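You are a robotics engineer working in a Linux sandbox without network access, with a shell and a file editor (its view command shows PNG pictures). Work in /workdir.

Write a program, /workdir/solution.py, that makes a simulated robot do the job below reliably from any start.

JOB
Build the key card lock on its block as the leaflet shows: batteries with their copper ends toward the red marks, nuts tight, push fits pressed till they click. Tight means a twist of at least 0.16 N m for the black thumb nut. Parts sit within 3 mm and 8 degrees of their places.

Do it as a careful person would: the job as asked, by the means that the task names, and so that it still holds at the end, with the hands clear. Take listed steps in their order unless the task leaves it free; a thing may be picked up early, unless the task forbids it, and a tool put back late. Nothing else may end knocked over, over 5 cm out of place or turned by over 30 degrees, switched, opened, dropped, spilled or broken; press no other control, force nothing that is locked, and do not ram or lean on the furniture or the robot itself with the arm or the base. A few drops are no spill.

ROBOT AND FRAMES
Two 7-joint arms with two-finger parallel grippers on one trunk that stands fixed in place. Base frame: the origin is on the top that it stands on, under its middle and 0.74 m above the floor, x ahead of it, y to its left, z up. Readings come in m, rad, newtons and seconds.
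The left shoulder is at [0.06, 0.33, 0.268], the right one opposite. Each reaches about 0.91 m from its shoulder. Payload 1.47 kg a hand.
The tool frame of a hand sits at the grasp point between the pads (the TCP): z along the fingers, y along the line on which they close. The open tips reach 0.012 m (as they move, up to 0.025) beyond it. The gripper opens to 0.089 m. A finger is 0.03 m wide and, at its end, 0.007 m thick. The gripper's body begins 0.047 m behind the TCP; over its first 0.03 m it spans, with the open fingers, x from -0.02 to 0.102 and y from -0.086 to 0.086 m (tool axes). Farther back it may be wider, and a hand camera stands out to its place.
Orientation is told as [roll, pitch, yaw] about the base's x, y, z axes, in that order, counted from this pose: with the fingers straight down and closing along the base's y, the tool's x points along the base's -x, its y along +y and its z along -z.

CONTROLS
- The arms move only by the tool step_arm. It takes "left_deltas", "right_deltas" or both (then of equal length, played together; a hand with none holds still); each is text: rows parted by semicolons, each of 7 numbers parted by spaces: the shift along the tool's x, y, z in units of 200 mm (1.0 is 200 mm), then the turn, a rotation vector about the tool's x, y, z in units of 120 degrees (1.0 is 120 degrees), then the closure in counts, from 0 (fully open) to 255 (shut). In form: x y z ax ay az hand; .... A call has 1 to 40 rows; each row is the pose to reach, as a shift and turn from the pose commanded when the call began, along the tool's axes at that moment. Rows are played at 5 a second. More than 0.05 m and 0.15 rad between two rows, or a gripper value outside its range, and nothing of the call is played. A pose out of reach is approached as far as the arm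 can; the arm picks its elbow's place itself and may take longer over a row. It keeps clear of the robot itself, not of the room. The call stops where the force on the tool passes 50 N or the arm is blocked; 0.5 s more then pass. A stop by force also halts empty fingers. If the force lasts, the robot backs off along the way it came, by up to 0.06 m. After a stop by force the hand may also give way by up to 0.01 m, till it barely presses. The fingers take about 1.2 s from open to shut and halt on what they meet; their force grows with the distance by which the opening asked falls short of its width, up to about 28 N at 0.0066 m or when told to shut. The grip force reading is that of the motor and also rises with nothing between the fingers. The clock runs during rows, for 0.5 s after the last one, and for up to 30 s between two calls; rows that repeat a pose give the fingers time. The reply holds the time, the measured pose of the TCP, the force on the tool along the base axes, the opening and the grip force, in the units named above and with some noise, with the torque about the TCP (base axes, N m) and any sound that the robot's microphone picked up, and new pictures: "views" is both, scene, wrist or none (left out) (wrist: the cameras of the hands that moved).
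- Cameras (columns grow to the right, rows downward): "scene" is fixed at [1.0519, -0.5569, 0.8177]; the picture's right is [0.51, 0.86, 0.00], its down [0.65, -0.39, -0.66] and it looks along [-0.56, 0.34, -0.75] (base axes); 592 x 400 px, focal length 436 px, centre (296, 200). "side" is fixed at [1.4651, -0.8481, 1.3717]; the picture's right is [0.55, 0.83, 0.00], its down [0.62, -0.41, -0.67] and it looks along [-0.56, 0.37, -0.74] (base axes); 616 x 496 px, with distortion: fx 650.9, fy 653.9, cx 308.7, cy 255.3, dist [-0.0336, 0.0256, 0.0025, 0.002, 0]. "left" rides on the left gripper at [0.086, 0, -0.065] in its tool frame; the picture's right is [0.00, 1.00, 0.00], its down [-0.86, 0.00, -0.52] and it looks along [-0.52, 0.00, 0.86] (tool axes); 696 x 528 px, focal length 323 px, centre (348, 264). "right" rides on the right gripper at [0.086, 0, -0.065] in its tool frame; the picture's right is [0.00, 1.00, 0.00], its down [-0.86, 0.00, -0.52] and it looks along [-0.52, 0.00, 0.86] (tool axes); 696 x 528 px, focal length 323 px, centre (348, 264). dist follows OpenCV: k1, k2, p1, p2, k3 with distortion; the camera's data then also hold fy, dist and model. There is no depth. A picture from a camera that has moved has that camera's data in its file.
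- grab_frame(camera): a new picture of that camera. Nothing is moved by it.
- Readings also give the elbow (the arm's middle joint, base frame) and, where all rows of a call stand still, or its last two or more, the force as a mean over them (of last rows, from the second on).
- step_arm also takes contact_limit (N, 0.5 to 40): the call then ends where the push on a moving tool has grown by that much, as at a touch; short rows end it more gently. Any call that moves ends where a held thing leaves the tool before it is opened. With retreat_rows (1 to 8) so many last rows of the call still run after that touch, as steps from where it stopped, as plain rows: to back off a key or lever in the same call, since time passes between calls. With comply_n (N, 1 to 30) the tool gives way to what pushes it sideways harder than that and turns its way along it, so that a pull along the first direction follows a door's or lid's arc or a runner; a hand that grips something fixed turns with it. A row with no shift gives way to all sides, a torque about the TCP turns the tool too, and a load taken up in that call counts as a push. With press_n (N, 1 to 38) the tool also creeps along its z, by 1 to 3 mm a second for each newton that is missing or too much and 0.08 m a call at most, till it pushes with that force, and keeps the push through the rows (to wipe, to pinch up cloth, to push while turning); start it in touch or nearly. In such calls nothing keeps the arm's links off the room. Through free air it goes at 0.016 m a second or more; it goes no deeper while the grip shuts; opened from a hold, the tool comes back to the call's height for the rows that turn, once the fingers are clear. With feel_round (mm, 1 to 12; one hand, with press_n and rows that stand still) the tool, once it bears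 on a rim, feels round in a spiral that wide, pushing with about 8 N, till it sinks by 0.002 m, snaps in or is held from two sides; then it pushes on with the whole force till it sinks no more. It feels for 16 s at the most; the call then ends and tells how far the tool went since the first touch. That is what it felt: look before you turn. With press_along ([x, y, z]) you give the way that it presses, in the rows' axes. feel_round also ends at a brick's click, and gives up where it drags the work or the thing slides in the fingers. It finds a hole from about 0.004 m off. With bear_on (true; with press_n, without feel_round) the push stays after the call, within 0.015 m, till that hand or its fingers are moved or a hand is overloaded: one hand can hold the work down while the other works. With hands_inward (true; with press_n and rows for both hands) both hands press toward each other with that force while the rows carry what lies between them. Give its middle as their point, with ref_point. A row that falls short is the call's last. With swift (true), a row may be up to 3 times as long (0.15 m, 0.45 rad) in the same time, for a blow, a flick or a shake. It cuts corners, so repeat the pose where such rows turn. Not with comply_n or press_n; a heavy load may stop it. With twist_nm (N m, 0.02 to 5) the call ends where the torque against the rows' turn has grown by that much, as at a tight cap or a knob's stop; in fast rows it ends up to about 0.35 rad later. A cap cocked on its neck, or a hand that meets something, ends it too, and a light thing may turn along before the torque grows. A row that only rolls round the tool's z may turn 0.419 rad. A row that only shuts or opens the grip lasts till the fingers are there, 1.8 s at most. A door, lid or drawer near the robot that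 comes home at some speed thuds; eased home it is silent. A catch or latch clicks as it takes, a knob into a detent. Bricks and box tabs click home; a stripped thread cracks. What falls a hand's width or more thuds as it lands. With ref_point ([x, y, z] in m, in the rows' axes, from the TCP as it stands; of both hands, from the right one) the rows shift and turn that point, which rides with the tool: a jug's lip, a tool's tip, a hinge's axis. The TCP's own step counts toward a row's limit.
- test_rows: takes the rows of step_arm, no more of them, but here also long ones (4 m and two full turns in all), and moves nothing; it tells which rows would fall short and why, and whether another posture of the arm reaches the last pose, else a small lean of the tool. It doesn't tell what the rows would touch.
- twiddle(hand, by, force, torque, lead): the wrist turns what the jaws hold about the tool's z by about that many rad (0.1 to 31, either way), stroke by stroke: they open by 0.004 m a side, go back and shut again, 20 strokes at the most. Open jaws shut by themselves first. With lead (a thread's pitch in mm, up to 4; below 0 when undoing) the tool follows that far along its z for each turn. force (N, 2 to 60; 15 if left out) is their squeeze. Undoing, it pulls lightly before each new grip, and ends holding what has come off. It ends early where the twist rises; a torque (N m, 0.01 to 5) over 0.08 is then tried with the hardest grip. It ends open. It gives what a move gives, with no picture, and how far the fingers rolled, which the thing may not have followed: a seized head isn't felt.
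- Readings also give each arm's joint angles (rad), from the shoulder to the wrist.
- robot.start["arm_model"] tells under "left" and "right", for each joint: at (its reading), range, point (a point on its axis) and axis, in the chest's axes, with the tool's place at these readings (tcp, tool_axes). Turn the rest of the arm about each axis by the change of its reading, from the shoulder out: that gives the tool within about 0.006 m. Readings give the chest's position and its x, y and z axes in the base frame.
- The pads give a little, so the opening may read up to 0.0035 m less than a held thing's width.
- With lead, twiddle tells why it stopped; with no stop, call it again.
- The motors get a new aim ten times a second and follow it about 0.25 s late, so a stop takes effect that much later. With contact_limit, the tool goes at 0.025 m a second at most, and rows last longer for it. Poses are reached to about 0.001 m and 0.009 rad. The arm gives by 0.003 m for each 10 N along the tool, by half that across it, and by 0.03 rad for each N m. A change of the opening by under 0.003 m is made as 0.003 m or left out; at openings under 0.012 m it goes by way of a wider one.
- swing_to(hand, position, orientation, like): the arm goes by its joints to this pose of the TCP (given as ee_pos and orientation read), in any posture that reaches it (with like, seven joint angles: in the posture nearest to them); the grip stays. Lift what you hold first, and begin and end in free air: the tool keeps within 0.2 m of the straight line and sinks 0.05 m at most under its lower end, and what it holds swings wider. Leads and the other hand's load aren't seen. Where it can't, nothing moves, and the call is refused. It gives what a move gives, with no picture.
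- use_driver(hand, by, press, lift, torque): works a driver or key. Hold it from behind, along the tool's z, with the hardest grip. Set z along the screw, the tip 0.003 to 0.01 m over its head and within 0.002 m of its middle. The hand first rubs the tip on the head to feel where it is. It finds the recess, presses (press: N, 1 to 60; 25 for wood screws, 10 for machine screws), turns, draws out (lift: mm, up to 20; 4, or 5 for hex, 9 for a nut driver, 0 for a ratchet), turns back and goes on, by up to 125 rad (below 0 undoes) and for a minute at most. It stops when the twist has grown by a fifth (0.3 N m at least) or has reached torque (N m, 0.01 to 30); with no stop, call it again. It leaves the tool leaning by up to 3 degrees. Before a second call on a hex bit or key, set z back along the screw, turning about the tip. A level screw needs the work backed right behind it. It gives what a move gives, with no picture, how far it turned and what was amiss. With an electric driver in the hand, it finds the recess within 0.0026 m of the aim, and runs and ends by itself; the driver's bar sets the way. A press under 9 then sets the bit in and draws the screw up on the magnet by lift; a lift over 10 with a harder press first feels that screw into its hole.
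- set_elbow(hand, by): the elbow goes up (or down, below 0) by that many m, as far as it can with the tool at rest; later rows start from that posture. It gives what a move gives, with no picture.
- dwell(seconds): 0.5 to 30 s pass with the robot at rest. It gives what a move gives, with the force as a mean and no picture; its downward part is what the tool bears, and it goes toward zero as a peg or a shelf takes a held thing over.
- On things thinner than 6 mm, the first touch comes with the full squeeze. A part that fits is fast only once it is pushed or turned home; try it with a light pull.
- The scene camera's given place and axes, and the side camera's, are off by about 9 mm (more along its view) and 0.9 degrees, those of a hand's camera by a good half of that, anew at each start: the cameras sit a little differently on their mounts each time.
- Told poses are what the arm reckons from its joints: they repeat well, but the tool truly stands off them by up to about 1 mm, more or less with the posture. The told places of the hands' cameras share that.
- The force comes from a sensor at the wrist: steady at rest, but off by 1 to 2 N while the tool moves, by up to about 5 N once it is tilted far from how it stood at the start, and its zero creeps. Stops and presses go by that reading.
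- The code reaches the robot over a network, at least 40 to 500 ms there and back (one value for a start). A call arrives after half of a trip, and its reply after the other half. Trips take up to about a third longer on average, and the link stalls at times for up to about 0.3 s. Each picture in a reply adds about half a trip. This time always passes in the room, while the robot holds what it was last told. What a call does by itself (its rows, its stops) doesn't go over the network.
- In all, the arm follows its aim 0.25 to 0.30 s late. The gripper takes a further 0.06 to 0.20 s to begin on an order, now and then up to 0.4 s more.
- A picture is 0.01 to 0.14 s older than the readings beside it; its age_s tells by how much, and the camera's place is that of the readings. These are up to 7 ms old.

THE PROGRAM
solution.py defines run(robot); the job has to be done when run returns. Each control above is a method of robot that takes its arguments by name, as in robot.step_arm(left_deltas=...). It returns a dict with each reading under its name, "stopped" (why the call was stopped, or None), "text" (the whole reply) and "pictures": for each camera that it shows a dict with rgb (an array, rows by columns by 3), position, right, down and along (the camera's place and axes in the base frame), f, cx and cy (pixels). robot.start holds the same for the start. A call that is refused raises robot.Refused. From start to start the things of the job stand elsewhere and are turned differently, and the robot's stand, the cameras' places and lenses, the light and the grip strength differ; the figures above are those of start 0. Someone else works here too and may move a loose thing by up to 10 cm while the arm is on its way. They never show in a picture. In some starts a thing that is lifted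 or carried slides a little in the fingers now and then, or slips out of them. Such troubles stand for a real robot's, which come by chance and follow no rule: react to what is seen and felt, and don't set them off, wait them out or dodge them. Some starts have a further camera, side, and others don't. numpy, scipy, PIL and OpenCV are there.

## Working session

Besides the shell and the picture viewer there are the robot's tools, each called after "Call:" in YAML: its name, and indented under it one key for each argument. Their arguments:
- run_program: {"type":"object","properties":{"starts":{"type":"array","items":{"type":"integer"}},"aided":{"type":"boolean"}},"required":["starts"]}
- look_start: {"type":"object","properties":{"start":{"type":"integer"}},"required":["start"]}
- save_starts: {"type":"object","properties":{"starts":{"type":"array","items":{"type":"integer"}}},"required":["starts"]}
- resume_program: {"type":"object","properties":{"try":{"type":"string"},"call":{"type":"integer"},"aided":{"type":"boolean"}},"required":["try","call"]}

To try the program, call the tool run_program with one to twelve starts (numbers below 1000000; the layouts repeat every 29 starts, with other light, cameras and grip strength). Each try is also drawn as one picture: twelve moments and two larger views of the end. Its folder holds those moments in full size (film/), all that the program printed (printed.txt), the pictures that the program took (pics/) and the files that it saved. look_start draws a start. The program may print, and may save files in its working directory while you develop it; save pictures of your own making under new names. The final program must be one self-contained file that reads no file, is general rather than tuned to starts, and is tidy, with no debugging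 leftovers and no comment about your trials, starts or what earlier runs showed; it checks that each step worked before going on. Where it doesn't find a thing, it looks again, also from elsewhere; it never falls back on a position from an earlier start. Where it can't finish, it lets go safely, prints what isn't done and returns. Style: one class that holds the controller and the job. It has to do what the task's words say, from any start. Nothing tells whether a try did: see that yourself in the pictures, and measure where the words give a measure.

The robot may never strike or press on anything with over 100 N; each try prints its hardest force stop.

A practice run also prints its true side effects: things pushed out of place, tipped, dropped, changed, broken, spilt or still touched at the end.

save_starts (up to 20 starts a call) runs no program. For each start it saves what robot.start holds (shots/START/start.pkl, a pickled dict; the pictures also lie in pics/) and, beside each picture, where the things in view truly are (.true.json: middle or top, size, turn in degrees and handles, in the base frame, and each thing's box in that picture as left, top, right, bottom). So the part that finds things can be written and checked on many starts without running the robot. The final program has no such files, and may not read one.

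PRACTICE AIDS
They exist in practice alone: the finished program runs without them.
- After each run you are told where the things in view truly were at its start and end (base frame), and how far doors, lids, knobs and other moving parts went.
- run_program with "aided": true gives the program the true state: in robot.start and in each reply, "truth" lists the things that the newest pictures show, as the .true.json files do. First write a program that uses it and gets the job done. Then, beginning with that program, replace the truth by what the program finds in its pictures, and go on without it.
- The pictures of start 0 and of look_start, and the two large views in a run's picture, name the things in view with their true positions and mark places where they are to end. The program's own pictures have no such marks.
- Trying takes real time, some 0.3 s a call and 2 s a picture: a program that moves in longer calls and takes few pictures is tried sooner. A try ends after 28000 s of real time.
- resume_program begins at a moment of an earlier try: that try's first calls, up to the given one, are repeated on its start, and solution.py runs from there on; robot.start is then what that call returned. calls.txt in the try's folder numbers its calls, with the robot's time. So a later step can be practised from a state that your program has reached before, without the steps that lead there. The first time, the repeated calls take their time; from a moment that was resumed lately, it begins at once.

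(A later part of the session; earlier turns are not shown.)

```bash
cd /workdir; ls dev; cat dev/build.sh; cat dev/s1_geo.py
```

```text
base0.py
blockfit.pkl
blockfit2.pkl
build.sh
fitall.py
fitlib.py
fitparts.py
geo.py
mos.py
partfit.pkl
parts0.py
s1_geo.py
s2_kit.py
s3_vision.py
s4_arm.py
s5_job.py
sol.py
cd /workdir/dev; cat s1_geo.py s2_kit.py s3_vision.py s4_arm.py s5_job.py "$@" > ../solution.py; cat s1_geo.py s2_kit.py s3_vision.py s4_arm.py s5_job.py > sol.py; python -c "import ast;ast.parse(open('../solution.py').read())"
"""Builds the key card lock on its test block.

Every thing of the kit is known by its shape, made of boxes and cylinders. The shapes are matched to the
pictures, first by their colours to find them and then by their edges to measure them. The hand cameras are
calibrated on the block. Lengths are in metres, except in the tables of shapes, which are in millimetres.
"""
from functools import lru_cache
from types import SimpleNamespace

import cv2
import numpy as np
from scipy.spatial.transform import Rotation

MM = 1e-3
DEG = np.pi / 180
DOWN = np.diag([-1.0, 1.0, -1.0])


# ---------------------------------------------------------------- frames

def rot(vector):
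    return cv2.Rodrigues(np.asarray(vector, float))[0]


def rotvec(matrix):
    return Rotation.from_matrix(matrix[:3, :3]).as_rotvec()


def pose(xyz=(0, 0, 0), turn=(0, 0, 0)):
    frame = np.eye(4)
    frame[:3, :3] = turn if np.ndim(turn) == 2 else rot(turn)
    frame[:3, 3] = xyz
    return frame


def flat(x, y, z, yaw=0.0):
    return pose((x, y, z), (0, 0, yaw))


def inv(frame):
    return pose(-frame[:3, :3].T @ frame[:3, 3], frame[:3, :3].T)


def apply(frame, points):
    return np.asarray(points, float) @ frame[:3, :3].T + frame[:3, 3]


def raised(frame, by):
    return pose((0, 0, by)) @ frame


def yaw_of(frame):
    return np.arctan2(frame[1, 0], frame[0, 0])


def tilt_of(frame):
    return np.arccos(min(1.0, frame[2, 2]))


def wrap(angle):
    return (angle + np.pi) % (2 * np.pi) - np.pi


def gap(a, b):
    """Distance and angle between two poses."""
    return np.linalg.norm(a[:3, 3] - b[:3, 3]), np.linalg.norm(rotvec(inv(a) @ b))


def between(a, b, share):
    step = inv(a) @ b
    return a @ pose(step[:3, 3] * share, rotvec(step) * share)


# ---------------------------------------------------------------- shapes

# colour facing up, colour facing sideways, and whether the colour holds in any light (bare steel mirrors the room)
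PAINT = {
    'mat': ((132, 140, 122), (90, 95, 80), 1), 'wood': ((105, 62, 35), (40, 25, 15), 1),
    'plate': ((190, 190, 186), (120, 120, 116), 1), 'black': ((30, 29, 28), (12, 12, 11), 1),
    'red': ((215, 65, 35), (120, 30, 15), 1), 'white': ((225, 215, 205), (200, 195, 190), 1),
    'blue': ((60, 130, 195), (35, 85, 135), 1), 'copper': ((115, 55, 15), (80, 45, 12), 1),
    'green': ((10, 140, 65), (5, 60, 25), 1), 'orange': ((225, 135, 45), (135, 65, 12), 1),
    'steel': ((105, 92, 85), (110, 115, 100), 0), 'brass': ((105, 72, 10), (80, 65, 8), 1),
    'bronze': ((95, 72, 42), (72, 62, 32), 1), 'grey': ((55, 52, 52), (16, 16, 15), 1),
    'pine': ((200, 165, 120), (130, 100, 60), 1), 'hole': ((45, 45, 40), (45, 45, 40), 1),
}
PAINTS = list(PAINT)
FACING_UP, FACING_SIDE, STEADY = (np.array([PAINT[name][k] for name in PAINTS], float) for k in range(3))


def box(x0, x1, y0, y1, z0, z1, paint, weight=1.0):
    """A solid; its weight tells how much its edges count in a fit."""
    low, high = np.sort([[x0, y0, z0], [x1, y1, z1]], axis=0) * MM
    return low, high, -1, PAINTS.index(paint), weight


def cylinder(axis, u, v, radius, start, end, paint, weight=1.0):
    low, high = [u - radius, v - radius], [u + radius, v + radius]
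    low.insert(axis, start)
    high.insert(axis, end)
    return np.array(low) * MM, np.array(high) * MM, axis, PAINTS.index(paint), weight


def rim(x0, x1, y, wall, z0, z1, paint, weight=1.0):
    return [box(x0, x0 + wall, -y, y, z0, z1, paint, weight), box(x1 - wall, x1, -y, y, z0, z1, paint, weight),
            box(x0, x1, -y, wall - y, z0, z1, paint, weight), box(x0, x1, y - wall, y, z0, z1, paint, weight)]


def make_shape(solids, spacing=1.2 * MM):
    """A rigid thing, with points spread along the sharp edges of its solids."""
    low, high, axis, paint, weight = (np.array(column) for column in zip(*solids))
    mid, half, centre = (low + high) / 2, (high - low) / 2, (low.min(0) + high.max(0)) / 2
    counts = np.maximum(2, np.round(2 * half / spacing)).astype(int)
    points, tangents, owner, unit = [np.zeros((0, 3))], [np.zeros((0, 3))], [], np.eye(3)
    for k in np.flatnonzero(weight > 0):
        for a in (range(3) if axis[k] < 0 else [axis[k]]):
            b, c = (a + 1) % 3, (a + 2) % 3
            if axis[k] < 0:
                run = spread(counts[k, a]) * half[k, a] * unit[a]
                lines = [(run + sb * half[k, b] * unit[b] + sc * half[k, c] * unit[c], np.tile(unit[a], (len(run), 1)))
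                         for sb in (-1, 1) for sc in (-1, 1)]
            else:
                angle = np.pi * spread(3 * counts[k, b] + 4)
                ring = half[k, b] * (np.cos(angle) * unit[b] + np.sin(angle) * unit[c])
                lines = [(ring + side * half[k, a] * unit[a], np.cos(angle) * unit[c] - np.sin(angle) * unit[b])
                         for side in (-1, 1)]
            for line, tangent in lines:
                points.append(mid[k] + line)
                tangents.append(tangent)
                owner += [k] * len(line)
    return SimpleNamespace(mid=mid, half=half, axis=axis, paint=paint, weight=weight, counts=counts, centre=centre,
                           low=low.min(0), high=high.max(0), radius=np.linalg.norm(high.max(0) - centre),
                           points=np.vstack(points), tangents=np.vstack(tangents), owner=np.array(owner, int))


def spread(count):
    return ((np.arange(count) + 0.5) / count * 2 - 1)[:, None]


def edge_points(shape, eye):
    """Points on the sharp edges and on the outlines of the cylinders as seen from eye."""
    points, tangents, owner = [shape.points], [shape.tangents], [shape.owner]
    for k in np.flatnonzero((shape.weight > 0) & (shape.axis >= 0)):
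        a = shape.axis[k]
        along, count = np.eye(3)[a], shape.counts[k, a]
        out = (eye - shape.mid[k]) * (1 - along)
        ratio = shape.half[k, (a + 1) % 3] / (np.linalg.norm(out) + 1e-9)
        cos = min(1.0, ratio)
        for side in (-1, 1):
            outline = (cos * out + side * np.sqrt(1 - cos * cos) * np.cross(along, out)) * ratio
            points.append(shape.mid[k] + outline + spread(count) * shape.half[k, a] * along)
            tangents.append(np.tile(along, (count, 1)))
            owner.append(np.full(count, k))
    return np.vstack(points), np.vstack(tangents), np.concatenate(owner)


def cast(shape, eye, rays):
    """Distance, solid and surface normal at which each unit ray from eye first meets the shape."""
    best, which, normal = np.full(len(rays), np.inf), np.zeros(len(rays), int), np.zeros((len(rays), 3))
    for k, axis in enumerate(shape.axis):
        to, half = shape.mid[k] - eye, shape.half[k]
        near = np.flatnonzero(to @ to - np.maximum(rays @ to, 0) ** 2 <= half @ half)
        if not len(near):
            continue
        ray = rays[near] + 1e-12
        enter, leave = (to - np.sign(ray) * half) / ray, (to + np.sign(ray) * half) / ray
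        b, c = (axis + 1) % 3, (axis + 2) % 3
        if axis >= 0:
            square, dot = ray[:, b] ** 2 + ray[:, c] ** 2, ray[:, b] * to[b] + ray[:, c] * to[c]
            rest = dot * dot - square * (to[b] ** 2 + to[c] ** 2 - half[b] ** 2)
            root = np.sqrt(np.maximum(rest, 0))
            enter[:, b] = enter[:, c] = np.where(rest > 0, (dot - root) / square, np.inf)
            leave[:, b] = leave[:, c] = (dot + root) / square
        distance, face = enter.max(1), enter.argmax(1)
        hit = (distance < leave.min(1)) & (distance > 0) & (distance < best[near])
        distance, face, ray, near = distance[hit], face[hit], ray[hit], near[hit]
        facing = -np.eye(3)[face] * np.sign(ray)
        if axis >= 0:
            outward = (ray * distance[:, None] - to) * (1 - np.eye(3)[axis]) / half[b]
            facing = np.where((face == axis)[:, None], facing, outward)
        best[near], which[near], normal[near] = distance, k, facing
    return best, which, normal


def distances(scene, points, beyond=0.08):
    """Signed distance of each point from the nearest thing of a scene, a list of (shape, pose)."""
    least = np.full(len(points), beyond)
    for shape, frame in scene:
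        local = apply(inv(frame), points)
        near = np.flatnonzero((np.maximum(shape.low - local, local - shape.high) < beyond).all(1))
        offset = np.abs(local[near, None] - shape.mid)
        out = offset - shape.half
        for k in np.flatnonzero(shape.axis >= 0):
            b, c = (shape.axis[k] + 1) % 3, (shape.axis[k] + 2) % 3
            out[:, k, b], out[:, k, c] = np.hypot(offset[:, k, b], offset[:, k, c]) - shape.half[k, b], -1
        signed = np.linalg.norm(np.maximum(out, 0), axis=2) + np.minimum(out.max(2), 0)
        least[near] = np.minimum(least[near], signed.min(1))
    return least
```

```bash
cd /workdir; cat dev/s2_kit.py; cat dev/s3_vision.py
```

```text
# ---------------------------------------------------------------- the kit and the gripper

MAT_TOP = 0.008
BOTH = (-1, 1)

BLOCK = make_shape([
    box(-179.5, 179.5, -47.5, 47.5, 0, 40.3, 'wood', 0.3), box(-157.5, 157.5, -24.9, 24.9, 40.3, 44, 'plate', 0.6),
    *rim(-140, -14.5, 23.3, 3.4, 44, 47.5, 'plate', 0.5), *rim(16, 27.8, 15.35, 2.8, 44, 50.6, 'black', 2),
    *rim(46, 68, 19, 2.7, 44, 48.5, 'plate'), cylinder(2, 99, 0, 16.3, 44, 47.3, 'plate'),
    *[cylinder(2, -2.1, 16 * side, 2.7, 44, 50.4, 'brass') for side in BOTH],
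    *[cylinder(2, 78.5, 7.2 * side, 1.9, 44, 55, 'plate') for side in BOTH],
    *[cylinder(2, x, 0, 4.45, 44, 71, 'plate') for x in (-149.4, 39)],
    *[cylinder(2, x, 0, 2.45, 71, 85, 'steel') for x in (-149.4, 39)], cylinder(2, 138, 0, 3, 44, 83, 'steel')])

SHAPES = {
    'holder': make_shape([
        box(-59.3, 59.3, -19.5, 19.5, 0, 3.7, 'black'), box(-2.25, 2.25, -19.5, 19.5, 0, 15.3, 'black'),
        box(-59.3, 59.3, -0.9, 0.9, 0, 10, 'black'), box(54.8, 59.3, -19.5, 19.5, 15.5, 15.8, 'red'),
        *[box(54.8 * end, 59.3 * end, -19.5, 19.5, 0, 15.5, 'black') for end in BOTH],
        *[box(x0, x1, 17.5 * side, 19.5 * side, 0, 10.4, 'black') for side in BOTH
          for x0, x1 in ((-59.3, -40.8), (-16.4, 16.4), (40.8, 59.3))],
        *[box(x - dx, x + dx, 9.05 * side - dy, 9.05 * side + dy, 3.7, top, paint) for side in BOTH
          for x in (-16.25, 40.9) for dx, dy, top, paint in ((7.85, 4.3, 3.75, 'red'), (4, 1, 3.8, 'white'),
                                                             (1, 4, 3.8, 'white'))],
        *[box(x - 3.5, x + 3.5, 8.05 * side, 10.05 * side, 3.7, 3.8, 'white') for side in BOTH
          for x in (-43.35, 13.75)]]),
    'battery': make_shape([
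        cylinder(0, 0, 7, 6.9, -24.8, 10.1, 'blue'), cylinder(0, 0, 7, 6.9, 10.1, 22.5, 'copper'),
        cylinder(0, 0, 7, 6.7, 22.5, 23.1, 'blue', 0.3), cylinder(0, 0, 7, 2.5, 23.1, 25, 'steel', 0)]),
    'reader': make_shape([
        box(-18, 18, -21, 21, 8.4, 10, 'green'), box(-15, 5, -11, 11, 10, 20.7, 'steel'),
        box(8.5, 13.5, -12, 12, 2, 8.4, 'black', 0),
        *[box(x - 2.5, x + 2.5, 14 * side, 18 * side, 10, 11.2, 'black') for side in BOTH for x in (-10.5, -1.5)]]),
    'motor': make_shape([
        box(-7.9, 7.9, -16, 16, 0, 3.2, 'orange'), box(-7.95, 7.95, -16, -4.1, 3.2, 17.6, 'orange'),
        box(-7, 7, -4.1, 14.5, 3.2, 15.2, 'steel', 0.2)]),
    'follower': make_shape([
        cylinder(2, 0, 0, 12.7, 0, 13, 'brass'), box(-23.9, -11.5, -3.85, 3.85, 5, 13, 'brass', 2),
        box(-4.2, 4.2, -4.2, 4.2, 13, 13.02, 'hole', 0.5)]),
    'spindle': make_shape([box(-4, 4, -4, 4, 0, 50.3, 'steel'), cylinder(2, 0, 0, 8.4, 22.5, 26, 'steel')]),
    'cover': make_shape([
        box(-162, 162, -29, 29, 0, 34, 'bronze'), box(-80, 10, -22, 22, 34, 34.4, 'black'),
        cylinder(2, -35, 0, 5.8, 34, 34.45, 'white'), box(-73.1, -70.9, -9, 9, 34, 34.45, 'green'),
        *[cylinder(2, x, 0, radius, 34, 34.02, 'black') for x, radius in ((-149.3, 3.4), (39, 3.4), (99, 6.5),
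                                                                          (138, 3.9))]]),
    'nut': make_shape([cylinder(2, 0, 0, 11.15, 0, 11.5, 'grey'), cylinder(2, 0, 0, 9.3, 11.5, 14, 'grey')]),
    'turn': make_shape([cylinder(2, 0, 0, 12.8, 0, 9.3, 'steel'), box(-12.5, 12.5, -3.35, 3.35, 9.3, 23, 'steel')]),
    'lever': make_shape([cylinder(2, 0, 0, 11.9, 0, 19, 'steel'), cylinder(2, 0, 0, 10, 19, 42.4, 'steel'),
                         cylinder(1, 0, 33, 9, -107.3, 0, 'steel')]),
}

# the wooden rests on which some parts lie ready, in the frames of these parts
RESTS = {
    'battery': make_shape([box(14.5 * end, 23 * end, 7.5 * side, 11 * side, 0, 3, 'pine', 0)
                           for end in BOTH for side in BOTH]),
    'reader': make_shape([box(-15, -10, -17, 17, 0, 8.4, 'pine', 0)]),
    'spindle': make_shape([box(-10.7, 10.7, -10.7, 10.7, 0, 18, 'pine')]),
    'lever': make_shape([box(-15, 15, -99, -87, 0, 24, 'pine', 0)]),
}

FULL_OPENING = 0.0888
CAMERA = pose((0.086, 0, -0.065), np.array([[0, -0.855, -0.518], [1, 0, 0], [0, -0.518, 0.855]]))
CAMERA_LEAN = 31.2 * DEG


def tip_reach(opening):
    """How far the fingertips, which swing on links, stand beyond the tool's point at this opening."""
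    return np.sqrt(0.055 ** 2 - (opening / 2 - 0.009) ** 2) - 0.0296


@lru_cache(maxsize=None)
def gripper_shape(opening_mm):
    y, tip = opening_mm / 2, tip_reach(opening_mm * MM) / MM
    solids = [box(-29, 30, -53, 53, -150, -45, 'white'), box(72, 108, -16, 16, -97, -62, 'black')]
    for s in BOTH:
        solids += [box(-15, 15, s * y, s * (y + 7), tip - 38, tip, 'black'),
                   box(-9, 9, s * (y + 7), s * (y + 12.5), tip - 40, tip - 9, 'black'),
                   box(-15, 15, s * y, s * (y + 22), tip - 70, tip - 36, 'black'),
                   box(-9, 9, s * y, s * (y + 50), tip - 80, tip - 54, 'black')]
    return make_shape(solids, 5 * MM)


# ---------------------------------------------------------------- pictures

def make_view(picture, correction=np.eye(4), hides=()):
    """A picture with the pose of its camera; hides lists the things that ride in front of that camera."""
    axes = Rotation.from_matrix(np.array([picture['right'], picture['down'], picture['along']]).T).as_matrix()
    rgb, f, centre = picture['rgb'], picture['f'], np.array([picture['cx'], picture['cy']]) - 0.5
    if picture.get('dist') is not None:
        lens = np.array([[f, 0, centre[0]], [0, picture.get('fy', f), centre[1]], [0, 0, 1]])
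        plain = np.array([[f, 0, centre[0]], [0, f, centre[1]], [0, 0, 1]])
        rgb = cv2.undistort(rgb, lens, np.array(picture['dist'], float), None, plain)
    told = pose(picture['position'], axes)
    return SimpleNamespace(rgb=rgb.astype(np.float32), f=f, centre=centre, told=told, camera=told @ correction,
                           hides=list(hides))


def project(view, points, camera=None):
    local = apply(inv(view.camera if camera is None else camera), points)
    return local[..., :2] / np.maximum(local[..., 2:], 1e-3) * view.f + view.centre


def rays_of(view, pixels):
    local = np.c_[(pixels - view.centre) / view.f, np.ones(len(pixels))]
    return local @ view.camera[:3, :3].T / np.linalg.norm(local, axis=1)[:, None]


def in_picture(view, pixels, margin=3):
    return ((pixels > margin) & (pixels < np.array(view.rgb.shape[1::-1]) - 1 - margin)).all(-1)


def sample(image, pixels, outside=0.0):
    """Values of an image at an array of pixels of shape (n, ..., 2)."""
    grid = pixels.reshape(len(pixels), -1, 2).astype(np.float32)
    parts = [cv2.remap(image, grid[k:k + 30000], None, cv2.INTER_LINEAR, borderValue=(outside,) * 4)
             for k in range(0, len(grid), 30000)]
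    return np.concatenate(parts).reshape(pixels.shape[:-1] + image.shape[2:])


def trace(view, pixels, scene):
    """What a scene should show at these pixels: depth, paint, colour and the index of the thing (-1: the mat)."""
    eye, rays = view.camera[:3, 3], rays_of(view, pixels)
    depth, paint = np.full(len(rays), np.inf), np.zeros(len(rays), int)
    up, owner = np.ones(len(rays)), np.full(len(rays), -1)
    for index, (shape, frame) in enumerate(scene):
        to = apply(frame, shape.centre) - eye
        near = np.flatnonzero(to @ to - np.maximum(rays @ to, 0) ** 2 <= shape.radius ** 2)
        if len(near):
            distance, which, normal = cast(shape, apply(inv(frame), eye), rays[near] @ frame[:3, :3])
            hit = distance < depth[near]
            near = near[hit]
            depth[near], paint[near], owner[near] = distance[hit], shape.paint[which[hit]], index
            up[near] = np.clip(normal[hit] @ frame[2, :3], 0, 1)
    return depth, paint, FACING_UP[paint] * up[:, None] + FACING_SIDE[paint] * (1 - up[:, None]), owner


def visible_edges(view, shape, frame, others, most=900):
    """The edge points of a shape that the view should show clearly, with the change of colour across them."""
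    eye, scene = view.camera[:3, 3], [(shape, frame), *others, *view.hides]
    local, tangent, owner = edge_points(shape, apply(inv(frame), eye))
    world = apply(frame, local)
    pixel, depth = project(view, world), np.linalg.norm(world - eye, axis=1)
    keep = np.flatnonzero(in_picture(view, pixel))
    keep = keep[::len(keep) // (5 * most) + 1]
    keep = keep[trace(view, pixel[keep], scene)[0] > depth[keep] - 0.3 * MM]
    run = project(view, world[keep] + tangent[keep] @ frame[:3, :3].T * MM) - pixel[keep]
    length = np.linalg.norm(run, axis=1) + 1e-9
    normal = run[:, ::-1] * (1, -1) / length[:, None]
    probes = pixel[keep, None] + normal[:, None] * np.array([-2.2, -0.7, 0.7, 2.2])[:, None]
    _, paint, colour, seen = trace(view, probes.reshape(-1, 2), scene)
    paint, colour, seen = paint.reshape(-1, 4), colour.reshape(-1, 4, 3), seen.reshape(-1, 4)
    change = colour[:, 2] - colour[:, 1]
    contrast = np.linalg.norm(change, axis=1)
    clutter = np.linalg.norm(colour[:, [0, 3]] - colour[:, [1, 2]], axis=2).max(1)
    good = (contrast > 14) & (clutter < 0.6 * contrast + 25) & (seen[:, 1:3] == 0).any(1)
    keep, contrast = keep[good], contrast[good]
    facing = np.minimum(1, length[good] * depth[keep] / view.f / MM)
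    return SimpleNamespace(
        view=view, points=local[keep], pixel=pixel[keep], normal=normal[good], contrast=contrast,
        hue=change[good] / contrast[:, None], signed=(STEADY[paint[good, 1:3]].min(1) > 0) | (contrast > 90),
        weight=shape.weight[owner[keep]] * facing * np.clip(contrast / 80, 0.4, 1))


def edge_strength(edges, slope):
    """How strongly colour slopes of shape (point, ..., 3) resemble the changes that the edges should show."""
    toward = np.einsum('n...c,nc->n...', slope, edges.hue)
    signed = edges.signed.reshape((-1,) + (1,) * (toward.ndim - 1))
    return np.where(signed, np.maximum(toward, 0), np.linalg.norm(slope, axis=-1))


def match_edges(edges, within):
    """Moves each edge point across its edge to the best edge of the picture within about so many pixels."""
    reach = np.ceil(max(3, 2 * within))
    across, offsets = np.arange(-reach - 1, reach + 1.1, 0.5), np.arange(-reach, reach + 0.1, 0.5)
    line = edges.pixel[:, None] + edges.normal[:, None] * across[:, None]
    run = edges.normal[:, None, ::-1] * (1, -1)
    profile = sum(sample(edges.view.rgb, line + run * side) for side in (-1, 0, 1)) / 3
    strength = edge_strength(edges, (profile[:, 4:] + profile[:, 3:-1] - profile[:, 1:-3] - profile[:, :-4]) / 2)
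    inner = strength[:, 1:-1]
    crest = (inner >= strength[:, :-2]) & (inner > strength[:, 2:])
    merit = crest * np.sqrt(inner) * np.exp(-0.5 * (offsets[1:-1] / within) ** 2)
    best, rows = merit.argmax(1) + 1, np.arange(len(merit))
    left, top, right = (strength[rows, best + k] for k in (-1, 0, 1))
    offset = offsets[best] + np.clip(0.25 * (right - left) / np.maximum(2 * top - left - right, 1e-6), -0.5, 0.5)
    edges.found = edges.pixel + edges.normal * offset[:, None]
    edges.trust = (merit.max(1) > 0) * np.clip((top - 7) / np.minimum(0.25 * edges.contrast + 3, 30), 0, 1)
    return edges


def misses(edges, frame, camera=None):
    return ((project(edges.view, apply(frame, edges.points), camera) - edges.found) * edges.normal).sum(-1)


def robust_step(residuals, weights, sigmas, start, scale):
    """One Gauss-Newton step of a fit that shrugs off outliers; sigmas hold the unknowns near zero."""
    base = residuals(start)
    slopes = np.array([(residuals(start + 1e-5 * unit) - base) / 1e-5 for unit in np.eye(len(start))]).T
    step, prior = np.zeros(len(start)), 1 / np.asarray(sigmas) ** 2
    for _ in range(5):
        weighted = slopes.T * weights / (1 + ((base + slopes @ step) / scale) ** 2)
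        step = -np.linalg.solve(weighted @ slopes + np.diag(prior), weighted @ base + prior * start)
    return start + step


ON_TABLE = (0.02, 0.02, 0, 0, 0, 0.5)
FREE = (0.01, 0.01, 0.01, 0.1, 0.1, 0.1)


def fit(views, shape, frame, others=(), sigmas=ON_TABLE, about=None, windows=(4, 2.5, 1.5, 1)):
    """Fits a shape's pose to the edges in the views.

    sigmas tell how far it may shift along and turn about the axes of the frame about (its own, if none is given).
    The result holds the pose, the share of its edges that were found, and the matched edges."""
    about, sigmas = frame if about is None else about, np.array(sigmas, float)
    free = np.flatnonzero(sigmas)

    def moved(values):
        twist = np.zeros(6)
        twist[free] = values
        return about @ pose(twist[:3], twist[3:]) @ inv(about) @ frame

    def residuals(values):
        at = moved(values)
        return np.concatenate([misses(edges, at) for edges in matched])

    values, matched = np.zeros(len(free)), []
    for within in windows:
        matched = [visible_edges(view, shape, moved(values), others) for view in views]
        matched = [match_edges(edges, within) for edges in matched if len(edges.points) > 12]
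        if not matched:
            return SimpleNamespace(frame=frame, share=0.0, matched=[])
        weights = np.concatenate([edges.weight * edges.trust for edges in matched])
        values = robust_step(residuals, weights, sigmas[free], values, 0.6 * within)
    share = weights @ np.exp(-0.5 * residuals(values) ** 2) / sum(edges.weight.sum() for edges in matched)
    return SimpleNamespace(frame=moved(values), share=share, matched=matched)


def seek(view, shape, frame, others, span, turn):
    """The pose within span and turn of frame, level with it, at which the shape's edges lie best in the view."""
    edges = visible_edges(view, shape, frame, others, most=250)
    if len(edges.points) < 12:
        return frame
    pixel_size = np.linalg.norm(apply(frame, shape.centre) - view.camera[:3, 3]) / view.f
    step = max(1.5 * pixel_size, span / 12)
    blur = max(1.0, 0.6 * step / pixel_size)
    soft = cv2.GaussianBlur(view.rgb, (0, 0), blur)
    slopes = [cv2.Sobel(soft, -1, 1 - k, k, scale=blur / 4) for k in (0, 1)]
    shifts = np.arange(-np.ceil(span / step), np.ceil(span / step) + 1) * step
    shifts = np.stack(np.meshgrid(shifts, shifts, [0]), -1).reshape(-1, 3)
    turns = np.ceil(turn * shape.radius / (1.5 * step))
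    full = np.minimum(0.3 * edges.contrast + 5, 35)[:, None]
    best, best_score = frame, -1
    for angle in np.linspace(-turn, turn, int(2 * turns + 1)):
        turned = frame @ pose(shape.centre, (0, 0, angle)) @ pose(-shape.centre)
        pixels = project(view, apply(turned, edges.points)[:, None] + shifts)
        slope = sum(sample(slopes[k], pixels) * edges.normal[:, k, None, None] for k in (0, 1))
        score = edges.weight @ np.tanh(edge_strength(edges, slope) / full)
        if score.max() > best_score:
            best, best_score = pose(shifts[score.argmax()]) @ turned, score.max()
    return best


def calibrate(matched, frame):
    """The camera's offset on its hand and the block's pose that explain the block's edges in several views."""
    def unpack(values):
        return pose(values[:3], values[3:6]), frame @ flat(values[6], values[7], 0, values[8])

    def residuals(values):
        correction, block = unpack(values)
        return np.concatenate([misses(edges, block, pose(shift) @ edges.view.told @ correction)
                               for edges, shift in zip(matched, values[9:].reshape(-1, 3))])

    sigmas = [0.005] * 3 + [0.01] * 3 + [0.05, 0.05, 0.2] + [0.15 * MM] * 3 * len(matched)
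    weights = np.concatenate([0.2 * edges.weight * edges.trust for edges in matched])
    values = np.zeros(len(sigmas))
    for scale in (10, 3, 1, 0.6):
        values = robust_step(residuals, weights, sigmas, values, scale)
    return unpack(values)
```

```bash
cd /workdir; cat dev/s4_arm.py; cat dev/base0.py; cat dev/mos.py
```

```text
# ---------------------------------------------------------------- the arms

STRETCHED = 0.40


def make_arm(start, hand):
    model, chest = start['arm_model'][hand], pose(start['chest position'], np.array(start['chest axes']).T)
    axes = np.array(model['axis']) @ chest[:3, :3].T
    tool = pose(model['tcp'], Rotation.from_matrix(np.array(model['tool_axes']).T).as_matrix())
    return SimpleNamespace(at=np.array(model['at']), limits=np.array(model['range']), tool=chest @ tool,
                           points=apply(chest, model['point']), axes=axes / np.linalg.norm(axes, axis=1)[:, None])


def forward(arm, joints):
    """The tool's pose, and the point and axis of each joint."""
    turn, shift, points, axes = np.eye(3), np.zeros(3), [], []
    for point, axis, change in zip(arm.points, arm.axes, joints - arm.at):
        points.append(turn @ point + shift)
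        axes.append(turn @ axis)
        turn = turn @ rot(axis * change)
        shift = points[-1] - turn @ point
    return pose(shift, turn) @ arm.tool, np.array(points), np.array(axes)


def posture(arm, tool):
    """Joint angles for this pose of the tool with the elbow straight up, or None if it is out of reach."""
    out = tool[:3, 3] - 0.247 * tool[:3, 2] - arm.points[0]
    joints = np.array([np.arctan2(out[1], out[0]) * arm.axes[0, 2], 0.3, 0, 1.7, 0, 1.1, 0])
    here, _, axes = forward(arm, joints)
    joints[6] = np.arctan2(np.cross(here[:3, 0], tool[:3, 0]) @ axes[6], here[:3, 0] @ tool[:3, 0])
    for _ in range(25):
        here, points, axes = forward(arm, joints)
        error = np.r_[tool[:3, 3] - here[:3, 3], 0.3 * rotvec(tool @ inv(here))]
        if np.linalg.norm(error) < 0.1 * MM:
            joints[6] = wrap(joints[6])
            return joints
        slopes = np.vstack([np.cross(axes, here[:3, 3] - points).T, 0.3 * axes.T]) * (1, 1, 0, 1, 1, 1, 1)
        step = slopes.T @ np.linalg.solve(slopes @ slopes.T + 1e-5 * np.eye(6), error)
        joints = joints + step * min(1.0, 0.5 / np.abs(step).max())
        joints[3] = max(joints[3], STRETCHED + 0.05)
    return None


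def strain(arm, joints):
    """How awkward a posture is: 0 if it is easy, infinite if a joint is at its end."""
    if joints is None:
        return np.inf
    room = np.minimum(joints - arm.limits[:, 0], arm.limits[:, 1] - joints).min()
    if room < 0.12:
        return np.inf
    return max(0.0, 0.45 / (joints[3] - STRETCHED) - 0.7) + max(0.0, 0.5 - room)


def link_points(arm, joints):
    """Points along the middle of the arm's links; the links are about 0.05 thick round them."""
    tool, points, _ = forward(arm, joints)
    chain = [*points[[1, 3, 5, 6]], apply(tool, (0, 0, -0.16))]
    return np.vstack([np.linspace(a, b, 10) for a, b in zip(chain, chain[1:])])


import numpy as np, pickle, cv2
from scipy.spatial.transform import Rotation as Rot
R0=np.diag([-1.,1,-1])
def rz(a): return Rot.from_euler('z',a).as_matrix()
def ry(a): return Rot.from_euler('y',a).as_matrix()
def rx(a): return Rot.from_euler('x',a).as_matrix()
def ori(o): return Rot.from_euler('xyz',o).as_matrix()@R0
def rpy(R): return Rot.from_matrix(R@R0.T).as_euler('xyz')
def rod(v): return cv2.Rodrigues(np.asarray(v,float))[0]
def rvec(R): return Rot.from_matrix(R).as_rotvec()
CAM=np.array([0.086,0,-0.065])
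CAMT=np.arctan2(0.518,0.855)
class Kin:
    def __init__(s,start,h):
        m=start['arm_model'][h]; c=np.array(start['chest position'])
        s.q0=np.array(m['at']); s.lim=np.array(m['range']); s.pt=np.array(m['point'])+c
        s.ax=np.array(m['axis']); s.ax/=np.linalg.norm(s.ax,axis=1)[:,None]
        s.p=np.array(m['tcp'])+c; s.R=Rot.from_matrix(np.array(m['tool_axes']).T).as_matrix()
    def fk(s,q):
        R=np.eye(3); t=np.zeros(3); P=[];A=[]
        for i in range(7):
            P.append(R@s.pt[i]+t); A.append(R@s.ax[i])
            Ri=rod(s.ax[i]*(q[i]-s.q0[i])); t=t+R@(s.pt[i]-Ri@s.pt[i]); R=R@Ri
        return R@s.p+t,R@s.R,np.array(P),np.array(A)
    def ik(s,p,R,q,it=60):
        q=np.array(q,float)
        for k in range(it):
            pp,RR,P,A=s.fk(q); e=np.r_[p-pp,0.3*rvec(R@RR.T)]
            J=np.vstack([np.cross(A,pp-P).T,0.3*A.T]); Ji=J.T@np.linalg.inv(J@J.T+1e-4*np.eye(6))
            g=np.zeros(7); g[2]=-0.3*q[2]; g[4]=-0.1*q[4]
            dq=Ji@e+((np.eye(7)-Ji@J)@g if k<it-8 else 0)
            q=np.clip(q+dq*min(1,0.4/(np.abs(dq).max()+1e-9)),s.lim[:,0],s.lim[:,1])
        return q,np.linalg.norm(e)
    def best(s,p,R):
        out=[]
        az=np.arctan2(p[1]-s.pt[0,1],p[0]-s.pt[0,0])*s.ax[0,2]
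        for q7 in(-2,0,2):
            q,e=s.ik(p,R,[az,0.2,0,1.6,0,1.3,q7])
            out.append((e*100+abs(q[2])+abs(q[4])*0.5+0.1*abs(q[6]),e,q))
        return min(out,key=lambda o:o[0])[1:]
class B:
    def __init__(s,robot):
        s.r=robot; s.last=robot.start; s.pose={}; s.grip={}; s.kin={}
        for h in('left','right'):
            s.pose[h]=(np.array(s.last[h+'_ee_pos']),ori(s.last[h+'_orientation'])); s.grip[h]=0
            if 'arm_model' in robot.start: s.kin[h]=Kin(robot.start,h)
        s.n=0; s.shots=[]
    def meas(s,h): return np.array(s.last[h+'_ee_pos']),ori(s.last[h+'_orientation'])
    def swing(s,h,p,R):
        e,q=s.kin[h].best(np.array(p),R)
        s.last=s.r.swing_to(hand=h,position=[float(v) for v in p],orientation=[float(v) for v in rpy(R)],like=[float(v) for v in q])
        print('swing',round(e,4),q.round(2),s.last[h+'_joint angles'],s.last['stopped'],s.meas(h)[0]-p)
        s.pose[h]=(np.array(p),R)
    def go(s,h,p,R,grip=None,step=0.04,astep=0.13,hold=0,**kw):
        p0,Ra=s.pose[h]; p=np.array(p,float)
        if grip is not None: s.grip[h]=grip
        while True:
            p0,Ra=s.pose[h]
            d=Ra.T@(p-p0); w=Rot.from_matrix(Ra.T@R).as_rotvec()
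            n=max(1,int(np.ceil(max(np.linalg.norm(d)/step,np.linalg.norm(w)/astep))))
            m=min(n,36)
            rows=[np.r_[d*k/n/0.2,w*k/n/np.radians(120)] for k in range(1,m+1)]
            if m==n: rows+= [rows[-1]]*hold
            txt='; '.join(' '.join('%.6f'%v for v in r)+' %d'%s.grip[h] for r in rows)
            s.last=s.r.step_arm(**{h+'_deltas':txt},**kw)
            s.pose[h]=(p0+Ra@d*m/n,Ra@Rot.from_rotvec(w*m/n).as_matrix())
            if s.last['stopped']:
                print('STOP',s.last['stopped']); s.pose[h]=s.meas(h); break
            if m==n: break
        e=s.meas(h)[0]-p
        if 'out of reach' in s.last['text']:
            print('short',e.round(4),s.extra(),s.last[h+'_joint angles']); s.pose[h]=s.meas(h)
        return s.last
    def extra(s):
        return [l for l in s.last['text'].split('\n') if not l.startswith(('left_','right_','chest','time_s'))]
    def shot(s,h,name):
        r=s.r.grab_frame(camera=h)
        s.shots.append(dict(name=name,pic=r['pictures'][h],pose=s.meas(h),truth=r.get('truth'),text=r['text'],q=s.last[h+'_joint angles']))
        return r
    def lookpose(s,target,yaw,tilt,dist):
        R=rz(yaw)@ry(-(tilt-CAMT))@R0
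        a=R@np.array([-np.sin(CAMT),0,np.cos(CAMT)])
        return np.array(target)-a*dist-R@CAM,R
    def look(s,h,target,yaw,tilt,dist,name):
        s.go(h,*s.lookpose(target,yaw,tilt,dist),hold=2)
        return s.shot(h,name)
    def save(s):
        pickle.dump(s.shots,open('shots.pkl','wb'))
import pickle,cv2,numpy as np,sys
def mosaic(S,names,out,half=(130,100),z=1.75,cols=3,c=(348,264),rot=True):
    ims=[]
    for n in names:
        if n not in S: continue
        im=S[n]['pic']['rgb'][c[1]-half[1]:c[1]+half[1],c[0]-half[0]:c[0]+half[0],::-1]
        if rot: im=cv2.rotate(im,cv2.ROTATE_180)
        im=cv2.resize(im,None,fx=z,fy=z,interpolation=cv2.INTER_CUBIC)
        im=(255*(im/255.)**0.75).astype(np.uint8)
        cv2.putText(im,n,(4,16),0,0.55,(0,255,255),1);ims.append(im)
    while len(ims)%cols: ims.append(ims[0]*0)
    cv2.imwrite(out,np.vstack([np.hstack(ims[i:i+cols]) for i in range(0,len(ims),cols)]))
def load(r): return {s['name']:s for s in pickle.load(open(r+'/shots.pkl','rb'))}
```

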